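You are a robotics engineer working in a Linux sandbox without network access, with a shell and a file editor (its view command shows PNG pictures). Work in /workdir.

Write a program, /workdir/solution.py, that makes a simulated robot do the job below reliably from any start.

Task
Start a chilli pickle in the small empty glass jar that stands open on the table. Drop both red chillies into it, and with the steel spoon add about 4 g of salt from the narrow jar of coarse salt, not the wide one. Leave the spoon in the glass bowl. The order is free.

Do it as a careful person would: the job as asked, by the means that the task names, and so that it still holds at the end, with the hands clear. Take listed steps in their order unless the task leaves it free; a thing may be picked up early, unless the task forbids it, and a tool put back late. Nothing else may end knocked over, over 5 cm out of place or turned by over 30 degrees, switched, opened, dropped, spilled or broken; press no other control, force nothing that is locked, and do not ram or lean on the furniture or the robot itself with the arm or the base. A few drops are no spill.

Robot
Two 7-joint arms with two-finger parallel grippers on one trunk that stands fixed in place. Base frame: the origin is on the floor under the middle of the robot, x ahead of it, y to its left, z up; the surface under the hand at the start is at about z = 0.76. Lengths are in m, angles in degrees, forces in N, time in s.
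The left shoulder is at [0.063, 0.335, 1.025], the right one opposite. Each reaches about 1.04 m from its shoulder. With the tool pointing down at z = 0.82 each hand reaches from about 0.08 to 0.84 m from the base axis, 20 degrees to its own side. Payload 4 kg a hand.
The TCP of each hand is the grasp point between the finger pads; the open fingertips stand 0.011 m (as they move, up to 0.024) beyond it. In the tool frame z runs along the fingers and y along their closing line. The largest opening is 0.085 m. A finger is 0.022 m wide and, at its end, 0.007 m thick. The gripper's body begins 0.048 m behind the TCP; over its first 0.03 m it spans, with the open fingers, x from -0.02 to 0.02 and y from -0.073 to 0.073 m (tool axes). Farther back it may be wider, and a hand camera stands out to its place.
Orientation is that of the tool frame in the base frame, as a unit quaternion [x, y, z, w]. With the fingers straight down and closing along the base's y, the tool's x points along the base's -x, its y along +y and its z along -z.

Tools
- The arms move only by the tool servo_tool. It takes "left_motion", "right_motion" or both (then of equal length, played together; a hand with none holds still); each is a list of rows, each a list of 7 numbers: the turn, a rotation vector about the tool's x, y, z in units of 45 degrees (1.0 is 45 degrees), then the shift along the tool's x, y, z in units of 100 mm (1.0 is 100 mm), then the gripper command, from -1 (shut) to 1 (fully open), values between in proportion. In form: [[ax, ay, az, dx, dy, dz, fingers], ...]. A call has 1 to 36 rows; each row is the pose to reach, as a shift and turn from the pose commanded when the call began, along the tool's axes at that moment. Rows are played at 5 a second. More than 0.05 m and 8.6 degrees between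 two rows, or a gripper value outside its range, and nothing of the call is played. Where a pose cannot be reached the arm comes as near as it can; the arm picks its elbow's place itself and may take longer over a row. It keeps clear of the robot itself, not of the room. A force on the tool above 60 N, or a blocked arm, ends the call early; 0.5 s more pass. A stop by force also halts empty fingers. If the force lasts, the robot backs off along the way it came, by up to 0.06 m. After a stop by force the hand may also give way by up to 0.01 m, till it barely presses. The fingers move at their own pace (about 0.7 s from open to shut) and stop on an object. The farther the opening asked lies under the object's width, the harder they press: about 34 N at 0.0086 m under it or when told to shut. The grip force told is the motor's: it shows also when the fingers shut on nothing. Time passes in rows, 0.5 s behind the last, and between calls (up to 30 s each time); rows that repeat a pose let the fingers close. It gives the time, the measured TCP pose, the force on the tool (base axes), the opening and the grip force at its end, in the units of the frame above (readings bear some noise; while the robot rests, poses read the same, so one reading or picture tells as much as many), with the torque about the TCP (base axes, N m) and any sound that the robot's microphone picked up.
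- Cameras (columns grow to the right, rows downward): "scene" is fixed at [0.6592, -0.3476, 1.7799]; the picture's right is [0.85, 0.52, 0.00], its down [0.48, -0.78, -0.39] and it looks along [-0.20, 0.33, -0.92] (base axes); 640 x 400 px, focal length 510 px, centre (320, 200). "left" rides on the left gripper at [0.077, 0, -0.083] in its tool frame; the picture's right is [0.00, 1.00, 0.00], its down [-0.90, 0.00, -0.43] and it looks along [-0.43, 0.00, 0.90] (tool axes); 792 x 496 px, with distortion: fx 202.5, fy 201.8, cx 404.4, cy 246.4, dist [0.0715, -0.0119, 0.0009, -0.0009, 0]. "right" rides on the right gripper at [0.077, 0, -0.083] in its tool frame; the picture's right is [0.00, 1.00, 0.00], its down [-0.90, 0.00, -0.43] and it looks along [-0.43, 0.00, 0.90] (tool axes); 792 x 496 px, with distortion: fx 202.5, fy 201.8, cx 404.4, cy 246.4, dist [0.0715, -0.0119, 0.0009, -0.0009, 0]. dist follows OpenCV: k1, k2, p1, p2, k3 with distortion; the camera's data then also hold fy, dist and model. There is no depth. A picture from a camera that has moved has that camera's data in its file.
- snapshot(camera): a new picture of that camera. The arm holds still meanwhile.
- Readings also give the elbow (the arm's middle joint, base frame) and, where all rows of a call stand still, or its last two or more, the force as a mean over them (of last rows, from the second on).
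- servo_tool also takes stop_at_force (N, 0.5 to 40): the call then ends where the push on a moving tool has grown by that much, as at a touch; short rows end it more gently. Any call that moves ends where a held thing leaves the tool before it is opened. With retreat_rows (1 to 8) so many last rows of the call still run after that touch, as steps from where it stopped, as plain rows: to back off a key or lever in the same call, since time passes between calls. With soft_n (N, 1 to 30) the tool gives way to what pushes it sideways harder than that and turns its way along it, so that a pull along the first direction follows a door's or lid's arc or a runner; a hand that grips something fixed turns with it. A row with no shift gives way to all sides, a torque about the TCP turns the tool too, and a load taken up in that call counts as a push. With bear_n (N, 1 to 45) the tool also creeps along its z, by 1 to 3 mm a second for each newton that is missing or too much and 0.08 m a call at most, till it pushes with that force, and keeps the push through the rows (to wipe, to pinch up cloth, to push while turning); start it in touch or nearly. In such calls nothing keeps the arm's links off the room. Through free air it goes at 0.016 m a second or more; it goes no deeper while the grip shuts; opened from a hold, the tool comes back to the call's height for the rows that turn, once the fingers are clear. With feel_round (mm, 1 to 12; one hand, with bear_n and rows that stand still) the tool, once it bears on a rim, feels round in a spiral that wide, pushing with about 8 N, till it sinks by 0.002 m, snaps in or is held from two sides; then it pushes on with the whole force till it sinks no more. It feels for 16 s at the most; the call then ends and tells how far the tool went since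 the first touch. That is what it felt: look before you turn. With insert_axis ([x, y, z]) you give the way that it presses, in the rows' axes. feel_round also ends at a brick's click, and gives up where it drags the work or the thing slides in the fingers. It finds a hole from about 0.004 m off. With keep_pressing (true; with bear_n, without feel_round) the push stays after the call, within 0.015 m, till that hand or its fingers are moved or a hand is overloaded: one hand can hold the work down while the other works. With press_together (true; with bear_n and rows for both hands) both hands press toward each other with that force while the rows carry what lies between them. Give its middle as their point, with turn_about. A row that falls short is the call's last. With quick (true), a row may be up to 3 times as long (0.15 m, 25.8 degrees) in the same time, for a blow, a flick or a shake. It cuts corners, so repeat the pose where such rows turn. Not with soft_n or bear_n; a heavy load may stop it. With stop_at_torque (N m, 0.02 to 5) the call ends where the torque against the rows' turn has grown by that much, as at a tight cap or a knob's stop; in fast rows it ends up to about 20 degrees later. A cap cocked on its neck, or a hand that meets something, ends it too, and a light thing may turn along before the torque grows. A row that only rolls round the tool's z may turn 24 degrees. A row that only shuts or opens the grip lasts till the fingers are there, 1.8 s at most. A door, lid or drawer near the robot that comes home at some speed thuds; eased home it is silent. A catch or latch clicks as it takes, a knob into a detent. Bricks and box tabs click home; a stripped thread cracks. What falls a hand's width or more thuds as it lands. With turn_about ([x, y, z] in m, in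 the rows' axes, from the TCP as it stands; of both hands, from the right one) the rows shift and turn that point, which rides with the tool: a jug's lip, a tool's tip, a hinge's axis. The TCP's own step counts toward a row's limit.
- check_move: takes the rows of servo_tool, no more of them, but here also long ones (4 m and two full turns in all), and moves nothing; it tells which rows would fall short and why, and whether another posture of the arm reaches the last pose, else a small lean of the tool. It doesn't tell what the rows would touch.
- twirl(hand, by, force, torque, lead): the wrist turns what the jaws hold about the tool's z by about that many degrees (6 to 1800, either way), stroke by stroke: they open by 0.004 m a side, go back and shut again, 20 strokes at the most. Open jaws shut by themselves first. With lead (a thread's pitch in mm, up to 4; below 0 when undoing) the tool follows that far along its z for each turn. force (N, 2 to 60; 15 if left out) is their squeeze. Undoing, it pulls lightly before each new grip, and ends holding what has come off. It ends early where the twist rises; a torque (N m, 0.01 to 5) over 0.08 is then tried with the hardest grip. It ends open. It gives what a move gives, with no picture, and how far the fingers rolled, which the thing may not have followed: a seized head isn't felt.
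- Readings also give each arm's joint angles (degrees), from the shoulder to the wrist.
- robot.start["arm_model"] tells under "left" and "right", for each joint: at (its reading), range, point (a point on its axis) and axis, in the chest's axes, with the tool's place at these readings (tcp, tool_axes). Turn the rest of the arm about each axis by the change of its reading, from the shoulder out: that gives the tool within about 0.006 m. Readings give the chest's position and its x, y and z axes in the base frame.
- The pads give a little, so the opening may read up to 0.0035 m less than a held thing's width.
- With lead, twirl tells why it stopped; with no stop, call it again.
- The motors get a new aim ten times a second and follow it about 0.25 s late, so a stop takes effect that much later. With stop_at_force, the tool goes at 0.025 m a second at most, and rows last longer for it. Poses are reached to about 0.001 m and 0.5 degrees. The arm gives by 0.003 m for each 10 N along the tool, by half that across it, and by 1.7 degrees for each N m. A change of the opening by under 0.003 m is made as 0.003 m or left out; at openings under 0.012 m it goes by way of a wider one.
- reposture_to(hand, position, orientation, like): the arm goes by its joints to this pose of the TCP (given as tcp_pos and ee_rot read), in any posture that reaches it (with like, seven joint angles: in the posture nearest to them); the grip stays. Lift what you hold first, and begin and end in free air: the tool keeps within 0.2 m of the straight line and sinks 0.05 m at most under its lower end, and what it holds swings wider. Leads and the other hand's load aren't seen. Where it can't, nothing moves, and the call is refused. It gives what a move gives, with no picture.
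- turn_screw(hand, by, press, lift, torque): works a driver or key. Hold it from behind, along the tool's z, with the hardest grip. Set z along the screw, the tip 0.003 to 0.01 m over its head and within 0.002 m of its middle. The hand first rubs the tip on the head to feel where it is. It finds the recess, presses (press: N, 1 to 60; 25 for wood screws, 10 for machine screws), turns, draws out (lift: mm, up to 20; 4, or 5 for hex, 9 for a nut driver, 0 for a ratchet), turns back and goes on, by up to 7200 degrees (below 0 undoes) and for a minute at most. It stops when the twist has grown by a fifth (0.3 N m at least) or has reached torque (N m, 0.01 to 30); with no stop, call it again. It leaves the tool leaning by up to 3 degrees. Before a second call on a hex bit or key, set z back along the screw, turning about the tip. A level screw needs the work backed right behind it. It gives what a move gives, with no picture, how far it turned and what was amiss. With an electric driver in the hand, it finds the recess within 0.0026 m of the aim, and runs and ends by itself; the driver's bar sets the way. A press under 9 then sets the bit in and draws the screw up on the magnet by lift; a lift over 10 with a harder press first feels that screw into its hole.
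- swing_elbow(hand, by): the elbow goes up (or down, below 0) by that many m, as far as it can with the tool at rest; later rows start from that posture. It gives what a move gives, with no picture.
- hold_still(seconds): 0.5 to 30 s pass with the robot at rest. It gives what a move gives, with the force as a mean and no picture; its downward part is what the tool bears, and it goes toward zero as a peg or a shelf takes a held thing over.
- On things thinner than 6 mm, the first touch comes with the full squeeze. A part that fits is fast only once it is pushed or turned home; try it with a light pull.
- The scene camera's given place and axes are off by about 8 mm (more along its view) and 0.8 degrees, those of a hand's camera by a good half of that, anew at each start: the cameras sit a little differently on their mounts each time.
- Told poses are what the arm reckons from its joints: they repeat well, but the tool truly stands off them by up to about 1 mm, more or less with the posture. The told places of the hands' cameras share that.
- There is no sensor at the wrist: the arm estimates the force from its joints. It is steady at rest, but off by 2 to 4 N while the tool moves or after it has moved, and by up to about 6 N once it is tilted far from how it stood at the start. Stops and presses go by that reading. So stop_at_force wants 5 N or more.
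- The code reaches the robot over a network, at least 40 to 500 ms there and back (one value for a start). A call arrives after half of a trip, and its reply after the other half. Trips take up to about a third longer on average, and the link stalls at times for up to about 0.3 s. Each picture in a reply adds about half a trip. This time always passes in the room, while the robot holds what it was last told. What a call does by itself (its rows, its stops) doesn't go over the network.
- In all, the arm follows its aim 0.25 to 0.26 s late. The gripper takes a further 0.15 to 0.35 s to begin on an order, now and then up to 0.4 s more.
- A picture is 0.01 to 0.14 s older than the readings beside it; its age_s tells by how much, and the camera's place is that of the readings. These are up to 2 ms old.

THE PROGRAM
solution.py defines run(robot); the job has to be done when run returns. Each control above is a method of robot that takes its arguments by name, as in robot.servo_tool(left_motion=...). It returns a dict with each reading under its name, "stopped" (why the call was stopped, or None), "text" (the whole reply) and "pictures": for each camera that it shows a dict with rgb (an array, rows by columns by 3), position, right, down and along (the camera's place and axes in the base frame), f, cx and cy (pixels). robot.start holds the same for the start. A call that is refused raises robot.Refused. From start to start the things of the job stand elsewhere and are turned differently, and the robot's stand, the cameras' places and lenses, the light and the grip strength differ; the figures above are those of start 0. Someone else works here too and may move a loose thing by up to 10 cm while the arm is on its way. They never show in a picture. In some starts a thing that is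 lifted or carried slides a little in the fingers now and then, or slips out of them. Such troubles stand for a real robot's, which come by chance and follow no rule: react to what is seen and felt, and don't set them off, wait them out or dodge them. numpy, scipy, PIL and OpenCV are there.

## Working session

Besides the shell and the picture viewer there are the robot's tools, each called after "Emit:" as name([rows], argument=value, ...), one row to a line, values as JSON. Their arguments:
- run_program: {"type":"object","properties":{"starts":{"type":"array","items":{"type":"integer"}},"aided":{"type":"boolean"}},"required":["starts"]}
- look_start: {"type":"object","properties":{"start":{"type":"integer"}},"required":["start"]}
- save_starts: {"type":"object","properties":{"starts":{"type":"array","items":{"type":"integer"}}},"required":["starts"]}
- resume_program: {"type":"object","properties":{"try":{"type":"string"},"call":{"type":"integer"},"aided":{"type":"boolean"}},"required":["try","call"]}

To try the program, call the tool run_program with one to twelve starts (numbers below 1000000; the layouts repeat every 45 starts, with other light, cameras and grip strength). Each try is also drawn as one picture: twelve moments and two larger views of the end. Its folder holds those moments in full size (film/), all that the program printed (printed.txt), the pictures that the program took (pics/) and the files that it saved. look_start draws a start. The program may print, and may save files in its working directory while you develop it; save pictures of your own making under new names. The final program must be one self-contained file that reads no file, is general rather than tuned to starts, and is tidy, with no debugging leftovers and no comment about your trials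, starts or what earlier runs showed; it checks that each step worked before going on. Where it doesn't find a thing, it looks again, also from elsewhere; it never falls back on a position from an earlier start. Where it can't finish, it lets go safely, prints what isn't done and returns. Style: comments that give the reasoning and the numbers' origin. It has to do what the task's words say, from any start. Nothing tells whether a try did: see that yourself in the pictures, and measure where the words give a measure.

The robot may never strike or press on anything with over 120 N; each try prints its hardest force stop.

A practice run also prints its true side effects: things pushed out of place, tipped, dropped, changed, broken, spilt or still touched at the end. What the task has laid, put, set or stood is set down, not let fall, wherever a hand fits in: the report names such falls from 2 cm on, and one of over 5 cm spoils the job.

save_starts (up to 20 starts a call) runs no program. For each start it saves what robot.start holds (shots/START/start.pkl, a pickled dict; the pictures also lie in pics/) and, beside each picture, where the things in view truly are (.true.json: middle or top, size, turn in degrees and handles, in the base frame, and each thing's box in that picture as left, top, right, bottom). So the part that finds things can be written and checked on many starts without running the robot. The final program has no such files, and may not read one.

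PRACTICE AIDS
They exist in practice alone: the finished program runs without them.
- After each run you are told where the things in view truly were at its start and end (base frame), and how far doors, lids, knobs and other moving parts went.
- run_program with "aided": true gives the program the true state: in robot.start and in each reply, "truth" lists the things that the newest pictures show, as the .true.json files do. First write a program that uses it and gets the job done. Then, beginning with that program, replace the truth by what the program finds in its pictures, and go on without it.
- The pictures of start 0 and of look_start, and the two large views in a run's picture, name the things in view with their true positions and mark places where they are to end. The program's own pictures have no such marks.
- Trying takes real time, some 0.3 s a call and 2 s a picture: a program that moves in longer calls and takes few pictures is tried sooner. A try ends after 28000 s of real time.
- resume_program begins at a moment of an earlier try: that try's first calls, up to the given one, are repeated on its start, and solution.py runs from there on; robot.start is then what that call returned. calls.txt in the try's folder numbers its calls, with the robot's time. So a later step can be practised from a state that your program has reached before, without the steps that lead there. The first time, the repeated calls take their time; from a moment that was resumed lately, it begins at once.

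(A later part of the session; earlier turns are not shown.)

View /workdir/view/a.png

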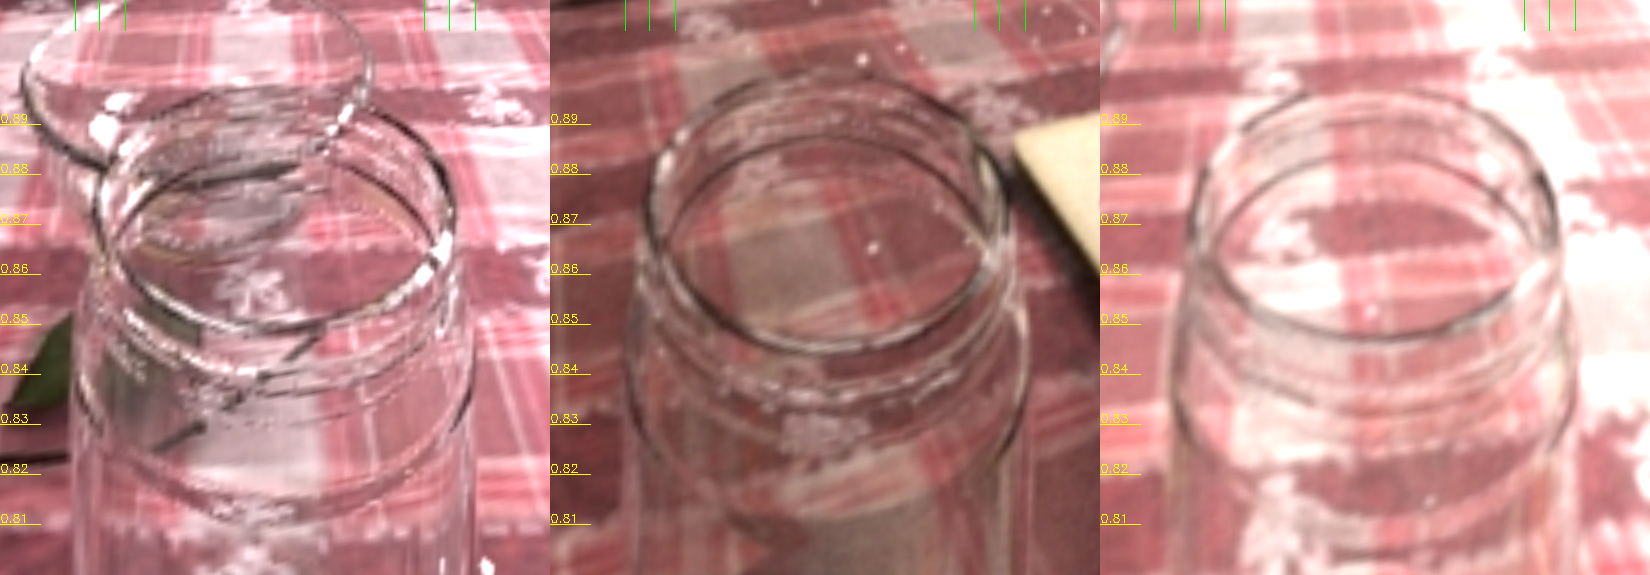

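```bash
cd /workdir && wc -l src/*.py && cat src/10_geometry.py src/20_camera.py
```

```text
    96 src/10_geometry.py
   179 src/20_camera.py
   353 src/30_arms.py
   110 src/40_seeing.py
   110 src/45_spoon.py
    58 src/47_jar.py
    59 src/48_salt.py
   218 src/60_job.py
   468 src/70_salt.py
   199 src/80_chillies.py
    15 src/90_run.py
  1865 total
import itertools

import cv2
import numpy as np
from scipy import ndimage
from scipy.optimize import least_squares, minimize
from scipy.spatial.transform import Rotation

UP = np.array([0.0, 0.0, 1.0])
HANDS = ("left", "right")
OTHER = {"left": "right", "right": "left"}
TABLE = 0.76


def unit(v):
    v = np.asarray(v, float)
    return v / np.linalg.norm(v)


def heading(azimuth, dip=0.0):
    """Unit vector at that azimuth, dip degrees below the level."""
    a, d = np.radians(azimuth), np.radians(dip)
    return np.array([np.cos(a) * np.cos(d), np.sin(a) * np.cos(d), -np.sin(d)])


def azimuth_of(v):
    return float(np.degrees(np.arctan2(v[1], v[0])))


def dip_of(v):
    return float(np.degrees(np.arcsin(np.clip(-unit(v)[2], -1, 1))))


def wrap(degrees):
    return (degrees + 180.0) % 360.0 - 180.0


def turn(axis, degrees):
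    return Rotation.from_rotvec(unit(axis) * np.radians(degrees)).as_matrix()


def axes(z, x):
    """Rotation whose third column is z and whose first is as near to x as can be."""
    z = unit(z)
    x = unit(np.asarray(x, float) - z * np.dot(x, z))
    return np.column_stack([x, np.cross(z, x), z])


def pose(position=(0, 0, 0), rotation=np.eye(3)):
    T = np.eye(4)
    T[:3, :3], T[:3, 3] = rotation, position
    return T


def inverse(T):
    return pose(-T[:3, :3].T @ T[:3, 3], T[:3, :3].T)


def carry(T, points):
    return np.asarray(points, float) @ T[:3, :3].T + T[:3, 3]


def shifted(T, by):
    return pose(T[:3, 3] + by, T[:3, :3])


def swung(T, point, axis, degrees):
    """T turned about the line through point."""
    R = turn(axis, degrees)
    return pose(point + R @ (T[:3, 3] - point), R @ T[:3, :3])


def gap(A, B):
    """Distance (m) and angle (degrees) between two poses."""
    cos = (np.trace(A[:3, :3].T @ B[:3, :3]) - 1) / 2
    return np.linalg.norm(A[:3, 3] - B[:3, 3]), np.degrees(np.arccos(np.clip(cos, -1, 1)))


def line(A, B, step=0.04, swing=7.5):
    """Poses from A (left out) to B, no more than step and swing apart."""
    distance, angle = gap(A, B)
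    n = max(1, int(np.ceil(max(distance / step, angle / swing))))
    spin = Rotation.from_matrix(A[:3, :3].T @ B[:3, :3]).as_rotvec()
    return [pose(A[:3, 3] + (B[:3, 3] - A[:3, 3]) * k / n,
                 A[:3, :3] @ Rotation.from_rotvec(spin * k / n).as_matrix()) for k in range(1, n + 1)]


def route(poses, step=0.04, swing=7.5):
    return [T for A, B in zip(poses, poses[1:]) for T in line(A, B, step, swing)]


def circle(centre, radius, normal=UP, n=72):
    R = axes(normal, [0.36, 0.8, 0.48])
    t = np.arange(n) * 2 * np.pi / n
    return np.asarray(centre) + radius * (np.outer(np.cos(t), R[:, 0]) + np.outer(np.sin(t), R[:, 1]))


# ---------------------------------------------------------------- cameras

class Picture:
    """One picture with its camera. mount (shift and rotation vector, camera axes) is the
    correction to the told place; all pictures of a camera share the same array."""

    def __init__(self, data, mount, name, tool, opening):
        self.name, self.mount, self.tool, self.opening = name, mount, tool, opening
        self.rgb = np.ascontiguousarray(data["rgb"])
        told = np.column_stack([data["right"], data["down"], data["along"]])
        self.told = pose(data["position"], Rotation.from_matrix(told).as_matrix())
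        self.focal = np.array([data["f"], data.get("fy", data["f"])])
        self.centre = np.array([data["cx"], data["cy"]]) - 0.5
        self.dist = np.array(data.get("dist", np.zeros(5)), float)
        self.cover = []         # balls (x, y, z, radius) round what the hand holds, where that is in the way

    def place(self, mount=None):
        m = self.mount if mount is None else mount
        return self.told @ pose(m[:3], Rotation.from_rotvec(m[3:]).as_matrix())

    @property
    def eye(self):
        return self.place()[:3, 3]

    def project(self, points):
        c = carry(inverse(self.place()), points)
        x, y = np.moveaxis(c[..., :2] / np.maximum(c[..., 2:], 1e-4), -1, 0)
        r = np.minimum(x * x + y * y, 6.0)      # beyond the corners the polynomial folds back
        k1, k2, p1, p2 = self.dist[:4]
        g = 1 + k1 * r + k2 * r * r
        return np.stack([x * g + 2 * p1 * x * y + p2 * (r + 2 * x * x),
                         y * g + 2 * p2 * x * y + p1 * (r + 2 * y * y)], -1) * self.focal + self.centre

    def bearings(self, pixels):
        """Lines of sight in the camera's own axes."""
        seen = ((np.asarray(pixels, float) - self.centre) / self.focal).reshape(-1, 1, 2)
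        flat = cv2.undistortPointsIter(seen, np.eye(3), self.dist, None, None, (1, 20, 0))[:, 0]
        return np.column_stack([flat, np.ones(len(flat))])

    def on_level(self, pixels, z):
        T = self.place()
        rays = self.bearings(pixels) @ T[:3, :3].T
        return T[:3, 3] + rays * ((z - T[2, 3]) / rays[:, 2])[:, None]

    def sample(self, image, points):
        pixels = self.project(points).astype(np.float32)
        count = pixels.size // 2
        flat = np.resize(pixels, (-(-count // 512), 512, 2))        # remap takes no very long rows
        values = cv2.remap(image, flat, None, cv2.INTER_LINEAR).reshape((-1,) + image.shape[2:])
        return values[:count].reshape(pixels.shape[:-1] + image.shape[2:])

    def free(self):
        """1 where the picture shows the room and not the camera's own gripper. The outline is that
        of a finger and its link (y and z in mm, on the tool's upper face), drawn 3 mm too large."""
        mask = np.ones(self.rgb.shape[:2], np.uint8)
        half = 500 * self.opening
        tip = 25 - 13 * (half / 42.5) ** 3          # the fingers draw back as they open
        side = np.array([[0, -44], [0.75 * half - 3, -42], [0.75 * half - 3, tip - 19], [half - 4, tip], [half + 9, tip],
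                         [half + 15, tip - 13], [half + 16, tip - 39], [half + 31, tip - 42], [half + 37, tip - 47],
                         [64 + half / 3, -62], [64 + half / 3, -75], [0, -75]])
        shapes = [carry(self.tool, np.column_stack([np.full(len(side), 11), side * [sign, 1]]) / 1000) for sign in (-1, 1)]
        shapes += [circle(centre, radius, centre - self.eye, 16) for *centre, radius in self.cover
                   if (centre - self.eye) @ self.told[:3, 2] > radius]
        for shape in shapes:
            cv2.fillPoly(mask, [np.int32(self.project(shape))], 0)
        return mask

    def shows(self, points):
        return self.sample(self.free().astype(np.float32), points) > 0.99

    def grain(self, points):
        """Size of a pixel at these points, on a level surface (mean of both directions)."""
        rays = np.asarray(points) - self.eye
        distance = np.linalg.norm(rays, axis=-1)
        return distance / self.focal[0] / np.sqrt(np.maximum(-rays[..., 2] / distance, 0.05))


class Grid:
    """Level raster in the base frame: rows run along x, columns along y."""

    def __init__(self, low, high, step):
        self.low, self.step = np.array(low[:2], float), step
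        self.shape = tuple(int(round((b - a) / step)) + 1 for a, b in zip(low[:2], high[:2]))

    @classmethod
    def around(cls, centre, reach, step):
        return cls(np.array(centre[:2]) - reach, np.array(centre[:2]) + reach, step)

    def points(self, z):
        cells = np.moveaxis(np.indices(self.shape), 0, -1)
        return self.at(cells, z)

    def at(self, cells, z):
        xy = self.low + np.asarray(cells, float) * self.step
        return np.concatenate([xy, np.full(xy.shape[:-1] + (1,), z)], -1)

    def cell(self, points):
        return (np.asarray(points)[..., :2] - self.low) / self.step


def blur(image, sigma):
    return cv2.GaussianBlur(image, (0, 0), sigma)


def peak(score):
    """Place of the highest value, to a fraction of a cell."""
    i, j = np.unravel_index(np.argmax(score), score.shape)
    place = np.array([i, j], float)
    if 0 < i < score.shape[0] - 1 and 0 < j < score.shape[1] - 1:
        for k, (a, b, c) in enumerate((score[i - 1:i + 2, j], score[i, j - 1:j + 2])):
            place[k] += 0.5 * (a - c) / min(a - 2 * b + c, -1e-9)
    return place, float(score[i, j])


def cloth_matches(a, b, reach):
    """Spots of the tablecloth seen in both pictures, as lines of sight in each. reach (cells)
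    stays under half of the pattern's 4 cm repeat."""
    grid = Grid((0.15, -0.7), (1.25, 0.7), 0.002)
    points = grid.points(TABLE)
    grains = [p.grain(points) for p in (a, b)]
    usable = a.shows(points) & b.shows(points) & (np.maximum(*grains) < 0.0045)
    half = 13
    usable = cv2.erode(usable.astype(np.uint8), np.ones((2 * half + 7,) * 2, np.uint8), borderValue=0)
    usable[:half + reach + 1] = usable[-half - reach - 1:] = 0
    usable[:, :half + reach + 1] = usable[:, -half - reach - 1:] = 0
    if not usable.any():
        return None
    flat = [blur(p.sample(np.log(p.rgb[..., 1].astype(np.float32) + 12), points), 0.9) for p in (a, b)]
    flat = [f - blur(f, 6) for f in flat]
    corners = cv2.goodFeaturesToTrack(flat[0], 150, 0.02, 12, mask=usable, blockSize=13)
    found = []
    for j, i in [] if corners is None else corners[:, 0].astype(int):
        w = half + reach
        score = cv2.matchTemplate(flat[1][i - w:i + w + 1, j - w:j + w + 1],
                                  flat[0][i - half:i + half + 1, j - half:j + half + 1], cv2.TM_CCOEFF_NORMED)
        place, best = peak(score)
        if best > 0.75 and np.abs(place - reach).max() < reach - 0.5:
            found.append([i, j, i + place[0] - reach, j + place[1] - reach, np.hypot(grains[0][i, j], grains[1][i, j])])
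    if len(found) < 8:
        return None
    found = np.array(found)
    return (a, b, a.bearings(a.project(grid.at(found[:, :2], TABLE))),
            b.bearings(b.project(grid.at(found[:, 2:4], TABLE))), found[:, 4])


def calibrate(pictures, mounts):
    """Finds how each camera sits on its mount: with the right mounts, a spot of the cloth lies
    at the same place in all pictures. The priors are the told errors of the cameras. Returns the
    number of spots that agree."""
    names = sorted({p.name for p in pictures})
    spread = np.tile([0.003, 0.003, 0.006, 0.006, 0.006, 0.006], len(names))

    def misfit(x, pairs):
        trial = dict(zip(names, (x * spread).reshape(-1, 6)))
        parts = [x]
        for a, b, seen_a, seen_b, size in pairs:
            spots = []
            for p, seen in ((a, seen_a), (b, seen_b)):
                T = p.place(trial[p.name])
                rays = seen @ T[:3, :3].T
                spots.append(T[:2, 3] + rays[:, :2] * ((TABLE - T[2, 3]) / rays[:, 2:]))
            error = (spots[0] - spots[1]) / (0.3 * size[:, None] + 0.0003)
            parts.append((error / (1 + np.sum(error ** 2, 1, keepdims=True) / 4) ** 0.35).ravel())
        return np.concatenate(parts)

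    x = np.concatenate([mounts[n] for n in names]) / spread
    agreeing = 0
    for reach in (10, 4):
        pairs = [m for a, b in itertools.combinations(pictures, 2) for m in [cloth_matches(a, b, reach)] if m]
        if not pairs:
            break
        fit = least_squares(misfit, x, args=(pairs,), max_nfev=25)
        x = fit.x
        for n, m in zip(names, (x * spread).reshape(-1, 6)):
            mounts[n][:] = m
        agreeing = int(np.sum(np.hypot(*fit.fun[len(x):].reshape(-1, 2).T) < 1.2))
    return agreeing
```

```bash
cd /workdir && cat src/30_arms.py
```

```text
# ---------------------------------------------------------------- the arms and what is in their way

class Arm:
    """Kinematics of one arm from the told model. Every method works on a batch of postures."""

    def __init__(self, start, hand):
        model, chest = start["arm_model"][hand], np.array(start["chest position"])
        self.zero, self.limits = np.radians(model["at"]), np.radians(model["range"])
        self.points = np.array(model["point"]) + chest
        self.axes = np.array([unit(a) for a in model["axis"]])
        self.shoulder = self.points[1]
        self.tool = pose(np.array(model["tcp"]) + chest,
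                         Rotation.from_matrix(np.array(model["tool_axes"]).T).as_matrix())
        self.twists = np.zeros((7, 4, 4))
        for twist, axis, point in zip(self.twists, self.axes, self.points):
            twist[:3, :3] = np.cross(axis, np.eye(3)).T
            twist[:3, 3] = -np.cross(axis, point)

    def forward(self, q):
        """Tool pose, and a point and the direction of each joint axis."""
        t = (q - self.zero)[..., None, None]
        links = np.eye(4) + np.sin(t) * self.twists + (1 - np.cos(t)) * (self.twists @ self.twists)
        for i in range(1, 7):
            links[..., i, :, :] = links[..., i - 1, :, :] @ links[..., i, :, :]
        R = links[..., :3, :3]
        return (links[..., 6, :, :] @ self.tool, (R @ self.points[..., None])[..., 0] + links[..., :3, 3],
                (R @ self.axes[..., None])[..., 0])

    def approach(self, q, goal, rounds, frozen=()):
        """Least joint motion toward the goals, which is also how the robot follows its rows.
        Returns the postures and how far they fall short (m; a radian counts as 0.3 m)."""
        for k in range(rounds + 1):
            T, points, directions = self.forward(q)
            spin = Rotation.from_matrix(goal[:, :3, :3] @ T[:, :3, :3].transpose(0, 2, 1)).as_rotvec()
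            error = np.hstack([goal[:, :3, 3] - T[:, :3, 3], 0.3 * spin])
            if k == rounds:
                return q, np.linalg.norm(error, axis=1)
            J = np.concatenate([np.cross(directions, T[:, None, :3, 3] - points), 0.3 * directions], 2)
            J[:, list(frozen)] = 0
            step = (J @ np.linalg.solve(J.transpose(0, 2, 1) @ J + 1e-4 * np.eye(6), error[..., None]))[..., 0]
            step *= np.minimum(1, 0.4 / (np.abs(step).max(1, keepdims=True) + 1e-9))
            q = np.clip(q + step, *self.limits.T)

    def follow(self, q, paths):
        """Postures and shortfalls along paths of tool poses; short paths wait at their end."""
        postures, shortfalls = [], []
        for k in range(max(map(len, paths))):
            q, short = self.approach(q, np.array([p[min(k, len(p) - 1)] for p in paths]), 3)
            postures.append(q)
            shortfalls.append(short)
        return np.stack(postures, 1), np.stack(shortfalls, 1)

    def upright(self, goals):
        """For each goal the two postures with the elbow on top: wrist bent one way or the other."""
        goals = np.repeat(np.array(goals), 2, 0)
        upper, fore, hand = 0.421, 0.314, 0.31          # link lengths, from the told model
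        wrist = goals[:, :3, 3] - hand * goals[:, :3, 2] - self.shoulder
        span = np.clip(np.linalg.norm(wrist, axis=1), 0.25, 0.73)
        q = np.zeros((len(goals), 7))
        q[:, 0] = -np.arctan2(wrist[:, 1], wrist[:, 0])
        q[:, 1] = (np.arctan2(np.hypot(wrist[:, 0], wrist[:, 1]), wrist[:, 2])
                   - np.arccos((upper ** 2 + span ** 2 - fore ** 2) / (2 * upper * span)))
        q[:, 3] = np.arccos((span ** 2 - upper ** 2 - fore ** 2) / (2 * upper * fore))
        # The three wrist joints are Euler angles about their axes as they stand at zero.
        T, _, directions = self.forward(q)
        z, y = directions[:, 4], directions[:, 5]
        y = y - z * np.sum(y * z, 1, keepdims=True)
        B = np.stack([np.cross(y, z), y, z], 2)
        rest = B.transpose(0, 2, 1) @ goals[:, :3, :3] @ T[:, :3, :3].transpose(0, 2, 1) @ B
        side = np.tile([1.0, -1.0], len(goals) // 2)
        q[:, 4] = np.arctan2(side * rest[:, 1, 2], side * rest[:, 0, 2])
        q[:, 5] = side * np.arccos(np.clip(rest[:, 2, 2], -1, 1))
        q[:, 6] = np.arctan2(side * rest[:, 2, 1], -side * rest[:, 2, 0]) * np.sign(np.sum(z * directions[:, 6], 1))
        return self.approach(np.clip(q, *self.limits.T), goals, 6)[0]

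    def strain(self, q):
        """Cost of a posture: joints near their ends, the arm nearly stretched, the elbow swung aside."""
        room = np.degrees(np.minimum(q - self.limits[:, 0], self.limits[:, 1] - q))
        stretched = np.maximum(0, 30 - np.degrees(q[..., 3])) / 20
        return np.sum((np.maximum(0, 14 - room) / 8) ** 2, -1) + stretched ** 2 + (q[..., 2] / 1.3) ** 2

    def balls(self, q, opening, load):
        """The arm, the hand and its load as balls (x, y, z, radius). The hand's are measured from
        side views: fingers, knuckles, body, the camera, the boxes beside and behind it."""
        half = opening / 2
        hand = [(0, s * y, z, r) for s in (-1, 1) for y, z, r in
                ((half + 0.004, 0.005, 0.011), (half + 0.012, -0.02, 0.014), (0.03 + 0.55 * half, -0.055, 0.02))]
        hand += [(0, 0, -0.078, 0.028), (0, 0, -0.125, 0.039), (0, 0, -0.18, 0.038), (0, 0, -0.24, 0.041),
                 (0.082, 0, -0.097, 0.026), (-0.04, 0, -0.098, 0.022),
                 (0.065, 0.025, -0.152, 0.027), (0.065, -0.025, -0.152, 0.027)]
        hand = np.array(hand + list(load))
        T, points, _ = self.forward(q)
        centres = hand[:, :3] @ np.swapaxes(T[..., :3, :3], -1, -2) + T[..., None, :3, 3]
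        shoulder, elbow, wrist = (points[..., i:i + 1, :] for i in (1, 3, 5))
        share = np.array([[0.25], [0.5], [0.75], [1.0]])
        centres = np.concatenate([centres, elbow + share * (wrist - elbow), shoulder + share * (elbow - shoulder)], -2)
        radii = np.concatenate([hand[:, 3], [0.05, 0.05, 0.05, 0.056, 0.055, 0.055, 0.055, 0.062]])
        return np.concatenate([centres, np.broadcast_to(radii[:, None], centres.shape[:-1] + (1,))], -1)


class Room:
    """What stands on the table: a height map of everything that hides the cloth, and the glass
    things, which hide nothing, as upright cylinders (x, y, radius, top)."""
    UNSEEN = TABLE + 0.125      # where the cloth was not seen, something as tall as the jars may stand

    def __init__(self):
        self.grid = Grid((0.1, -0.8), (1.3, 0.8), 0.005)
        self.heights = np.full(self.grid.shape, self.UNSEEN)
        self.cloth = self.heights == TABLE          # where bare cloth was seen
        self.glass = {}

    def survey(self, pictures):
        """Where two pictures show the same piece of cloth, both lines of sight to it are free.
        The map holds the highest point that no such line passes through."""
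        fine = Grid((0.1, -0.8), (1.3, 0.8), 0.0025)
        points = fine.points(TABLE)
        flats, usable = [], []
        for p in pictures:
            flat = blur(p.sample(np.log(p.rgb[..., 1].astype(np.float32) + 12), points), 1.3)
            flats.append(flat - blur(flat, 5))
            usable.append(p.shows(points) & (p.grain(points) < 0.006))
        cloth = np.zeros((len(pictures),) + fine.shape, np.float32)
        for a, b in itertools.combinations(range(len(pictures)), 2):
            alike = 2 * blur(flats[a] * flats[b], 3) / (blur(flats[a] ** 2 + flats[b] ** 2, 3) + 0.0004)
            same = cv2.morphologyEx(np.uint8((alike > 0.75) & usable[a] & usable[b]), cv2.MORPH_OPEN, np.ones((7, 7)))
            cloth[[a, b]] += same
        levels = np.arange(TABLE + 0.01, self.UNSEEN, 0.01)
        solid = np.ones((len(levels),) + self.grid.shape, bool)
        for layer, z in zip(solid, levels):
            for p, seen in zip(pictures, cloth):
                cells = fine.cell(p.eye + (self.grid.points(z) - p.eye) * (p.eye[2] - TABLE) / (p.eye[2] - z))
                layer &= cv2.remap(seen, np.float32(cells[..., 1]), np.float32(cells[..., 0]), cv2.INTER_NEAREST) == 0
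        # What floats was only hidden: a thing stands on the table, and overhangs its foot by 15 mm at most.
        solid = ndimage.binary_opening(solid, np.ones((1, 3, 3)))
        standing = solid & ndimage.maximum_filter(np.logical_and.accumulate(solid), (1, 7, 7))
        self.heights = np.max(np.where(standing, levels[:, None, None] + 0.005, TABLE), 0)
        self.cloth = self.heights == TABLE

    def clear(self, centre, radius):
        self.heights[np.linalg.norm(self.grid.points(0)[..., :2] - centre[:2], axis=-1) < radius] = TABLE

    def open_up(self, centre, radius):
        """Round a small thing on open cloth, what counts as unseen is the air beyond the table's edge."""
        parts = ndimage.label(self.heights > TABLE)[0]
        unseen = np.isin(parts, parts[self.heights > self.UNSEEN - 0.005])
        self.heights[unseen & (np.linalg.norm(self.grid.points(0)[..., :2] - centre[:2], axis=-1) < radius)] = TABLE

    def height(self, points):
        cells = np.rint(self.grid.cell(points)).astype(int)
        return self.heights[tuple(np.clip(cells[..., k], 0, self.grid.shape[k] - 1) for k in (0, 1))]

    def crowding(self, balls, margin, skip=()):
        """How deep (m) the balls, grown by margin, reach into things, at the worst."""
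        centres, radii = balls[..., :3], balls[..., 3] + margin
        worst = np.zeros(radii.shape)
        low = centres[..., 2] - radii < self.UNSEEN
        c, r = centres[low], radii[low]
        deep = np.zeros(len(r))
        underside = np.vstack([-UP, circle(-0.55 * UP, 0.83, n=8)])
        for direction in underside:
            points = c + r[:, None] * direction
            top = self.height(points)
            deep = np.maximum(deep, np.where(top > TABLE, top, TABLE - margin - 0.006) - points[:, 2])
        deep = np.minimum(deep, 0.012)          # the map is coarse and errs on the tall side
        for name, (x, y, radius, top) in self.glass.items():
            if name not in skip:
                outside = np.hypot(c[:, 0] - x, c[:, 1] - y) - radius
                above = c[:, 2] - top
                away = np.where(np.maximum(outside, above) > 0,
                                np.hypot(np.maximum(outside, 0), np.maximum(above, 0)), np.maximum(outside, above))
                deep = np.maximum(deep, r - away)
        worst[low] = deep
        return worst


class GiveUp(Exception):
    """A step cannot be done; the text says why."""


class Hands:
    """The robot: its readings, its pictures, and moves that are checked against the model first."""

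    def __init__(self, robot):
        self.robot, self.now = robot, robot.start
        self.arms = {h: Arm(robot.start, h) for h in HANDS}
        self.aim = {h: self.tool(h) for h in HANDS}
        self.grip = {h: 1.0 for h in HANDS}
        self.load = {h: [] for h in HANDS}
        self.mounts = {name: np.zeros(6) for name in HANDS}
        self.room = Room()
        self.stop = None            # why the last move was stopped

    def tool(self, hand):
        return pose(self.now[hand + "_tcp_pos"], Rotation.from_quat(self.now[hand + "_ee_rot"]).as_matrix())

    def joints(self, hand):
        return np.radians(self.now[hand + "_joint angles"])

    def opening(self, hand):
        return self.now[hand + "_gripper_width"]

    def picture(self, camera, reply=None):
        reply = reply or self.robot.snapshot(camera=camera)
        return Picture(reply["pictures"][camera], self.mounts[camera], camera, self.tool(camera), self.opening(camera))

    def play(self, hand, path, opening=None, **options):
        """Runs the tool through these poses. Returns whether it got to the last one."""
        if opening is not None:
            self.grip[hand] = float(np.clip(opening / 0.0425 - 1, -1, 1))
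        for first in range(0, len(path), 36):
            part = path[first:first + 36]
            steps = [inverse(self.aim[hand]) @ T for T in part]
            rows = [[*map(float, Rotation.from_matrix(S[:3, :3]).as_rotvec() / (np.pi / 4)),
                     *map(float, S[:3, 3] / 0.1), self.grip[hand]] for S in steps]
            self.now = self.robot.servo_tool(**{hand + "_motion": rows}, **options)
            self.stop = self.now["stopped"]
            distance, angle = gap(part[-1], self.tool(hand))
            while not self.stop and (distance > 0.003 or angle > 1.5):      # near full stretch the arm settles slowly
                DEBUG('   LATE', hand, round(distance, 4), round(angle, 1), self.now['time_s'])
                self.now, before = self.robot.hold_still(seconds=0.5), distance + 0.002 * angle
                distance, angle = gap(part[-1], self.tool(hand))
                if distance + 0.002 * angle > before - 0.0005:
                    break
            # Rows count from the commanded pose, which becomes the measured one after a stop.
            reached = not self.stop and distance < 0.008 and angle < 3
            self.aim[hand] = part[-1] if reached else self.tool(hand)
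            if not reached:
                return False
        return True

    def move(self, hand, *poses, step=0.04, swing=7.5, **options):
        return self.play(hand, route([self.aim[hand], *poses], step, swing), **options)

    def fingers(self, hand, opening):
        """A row that only works the fingers lasts till they are there."""
        self.play(hand, [self.aim[hand]], opening)
        return self.opening(hand)

    def clearance(self, hand, balls, skip=()):
        """For each way, how near (m) the hand and the forearm come to the rest of the robot."""
        other = OTHER[hand]
        # The arms' own posts and the mast between them, as seen in the scene picture.
        fixed = [(x, y, z, 0.05) for x, y in ((0.06, 0.33), (0.06, -0.33), (-0.02, 0)) for z in (0.8, 0.88, 0.96)]
        fixed = np.array(fixed + [(-0.02, 0, z, 0.04) for z in np.arange(1.04, 1.6, 0.08)])
        if other not in skip:
            fixed = np.vstack([fixed, self.arms[other].balls(self.joints(other), self.opening(other), self.load[other])])
        flat = balls[..., :-4, :].reshape(-1, 4)
        apart = np.sqrt(np.maximum(np.sum(flat[:, :3] ** 2, 1)[:, None] + np.sum(fixed[:, :3] ** 2, 1)
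                                   - 2 * flat[:, :3] @ fixed[:, :3].T, 0)) - flat[:, 3:] - fixed[:, 3]
        return apart.min(1).reshape(len(balls), -1).min(1)

    def costs(self, hand, postures, shortfalls, opening, skip):
        """One number for each way through these postures; over 100 it must not be taken."""
        arm = self.arms[hand]
        balls = arm.balls(postures, opening, self.load[hand])
        apart = self.clearance(hand, balls, skip)
        deep = self.room.crowding(balls, 0.012, skip).max(1)
        jerk = np.degrees(np.abs(np.diff(postures, axis=1, prepend=postures[:, :1]))).max((1, 2))
        return (arm.strain(postures).max(1) + arm.strain(postures[:, -1]) + 1000 * (shortfalls.max(1) > 0.003)
                + np.sum((deep / 0.003) ** 2, 1) + 200 * (deep.max(1) > 0.0121)
                + (np.maximum(0, 0.02 - apart) / 0.003) ** 2 + (np.maximum(0, jerk - 18) / 10) ** 2)

    def rank(self, hand, options, opening=None, skip=()):
        """options are (penalty, key poses). Tries each from the elbow-up postures at its first pose;
        returns (cost, index, posture) of those that can be done, best first."""
        arm = self.arms[hand]
        starts = arm.upright([keys[0] for _, keys in options])
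        paths = [[keys[0]] + route(keys, 0.04, 12) for _, keys in options for _ in range(2)]
        cost = self.costs(hand, *arm.follow(starts, paths), opening or self.opening(hand), skip)
        total = cost + np.repeat([penalty for penalty, _ in options], 2)
        return [(total[k], k // 2, starts[k]) for k in np.argsort(total) if cost[k] < 100]

    def reach(self, hand, options, opening=None, skip=(), steady=False, step=0.045, swing=8.0):
        """Brings the tool to the first pose of the best option and returns that option's index.
        Ways there are straight or by the joints, and arched more or less; steady allows only
        straight ones, which keep a load level."""
        arm, here, q = self.arms[hand], self.aim[hand], self.joints(hand)
        width = opening or self.opening(hand)
        ranked = self.rank(hand, options, opening, skip)
        if not ranked:
            raise GiveUp("the %s hand has no clear way to the place" % hand)
        ways = []
        for _, index, goal in ranked[:10]:
            first = options[index][1][0]
            shapes = [line(here, first, 0.02, 4)]
            if not steady:
                shapes.append(list(arm.forward(np.linspace(q, goal, 40)[1:-1])[0]) + [first])
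            for shape, arch in itertools.product(shapes, (0, 0.06, 0.13)):
                rise = arch * np.minimum(1, 5 * np.minimum(s := np.linspace(0, 1, len(shape) + 1)[1:], 1 - s))
                ways.append((index, thin([here] + [shifted(T, UP * z) for T, z in zip(shape, rise)], step, swing)))
        postures, shortfalls = arm.follow(np.tile(q, (len(ways), 1)), [way for _, way in ways])
        cost = self.costs(hand, postures, shortfalls, width, skip)
        # With the elbow raised on arrival, what comes after depends only on which way the wrist is bent.
        after = {(index, goal[5] > 0): total for total, index, goal in ranked}
        total = cost + 1000 * (cost >= 100) + [after.get((index, end[5] > 0), 1000) + 0.03 * len(way)
                                              for (index, way), end in zip(ways, postures[:, -1])]
        index, way = ways[int(np.argmin(total))]
        if total.min() < (1000 if steady else ranked[0][0] + 12):
            if not self.play(hand, way, opening):
                raise GiveUp("the %s hand did not get through" % hand)
            self.raise_elbow(hand)
            if steady or self.can(hand, options[index][1], skip):
                return index
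        elif steady:
            raise GiveUp("the %s hand has no level way to the place" % hand)
        self.change_posture(hand, options[ranked[0][1]][1][0], ranked[0][2], opening)
        return ranked[0][1]

    def can(self, hand, keys, skip=()):
        """Whether the tool can go through these poses from the present posture."""
        way = self.arms[hand].follow(self.joints(hand)[None], [route([self.aim[hand], *keys], 0.04, 12)])
        return self.costs(hand, *way, self.opening(hand), skip)[0] < 100

    def raise_elbow(self, hand):
        """Following the tool lets the elbow drift aside, and the more so the further it has drifted."""
        arm = self.arms[hand]
        elbows = arm.forward(np.vstack([arm.upright([self.aim[hand]])[0], self.joints(hand)]))[1][:, 3]
        if elbows[0, 2] - elbows[1, 2] > 0.015:
            self.now = self.robot.swing_elbow(hand=hand, by=float(elbows[0, 2] - elbows[1, 2]))
            DEBUG('   elbow', hand, (elbows[0] - elbows[1]).round(3), np.degrees(self.joints(hand)).round(), gap(self.aim[hand], self.tool(hand)), self.now['time_s'])

    def change_posture(self, hand, target, goal, opening):
        """Goes by the joints, high above everything, where following the tool ends in a bad posture."""
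        arm = self.arms[hand]
        raised, high = (shifted(T, UP * max(0, 1.05 - T[2, 3])) for T in (self.aim[hand], target))
        first, like = arm.follow(np.array([self.joints(hand), goal]), [line(self.aim[hand], raised), line(target, high)])[0][:, -1]
        way = np.vstack([np.linspace(self.joints(hand), first, 5), np.linspace(first, like, 25)])
        if self.clearance(hand, arm.balls(way[None], self.opening(hand), self.load[hand]))[0] < 0:
            raise GiveUp("the %s arm has no room to change its posture" % hand)
        if raised[2, 3] > self.aim[hand][2, 3] + 0.01:
            self.move(hand, raised)
        try:
            self.now = self.robot.reposture_to(
                hand=hand, position=high[:3, 3].tolist(), like=np.degrees(like).tolist(),
                orientation=Rotation.from_matrix(high[:3, :3]).as_quat().tolist())
        except self.robot.Refused as refusal:
            raise GiveUp("the %s arm cannot change its posture (%s)" % (hand, refusal))
        self.aim[hand] = self.tool(hand)
        if not self.move(hand, target, opening=opening):
            raise GiveUp("the %s hand did not get through" % hand)


def thin(poses, step, swing):
    """As few rows as step and swing allow along these poses (the first is left out)."""
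    fine = route(poses, step / 4, swing / 4)
    rows, last = [], poses[0]
    for T, following in zip(fine, fine[1:]):
        distance, angle = gap(last, following)
        if distance > step or angle > swing:
            rows.append(last := T)
    return rows + [poses[-1]]
```

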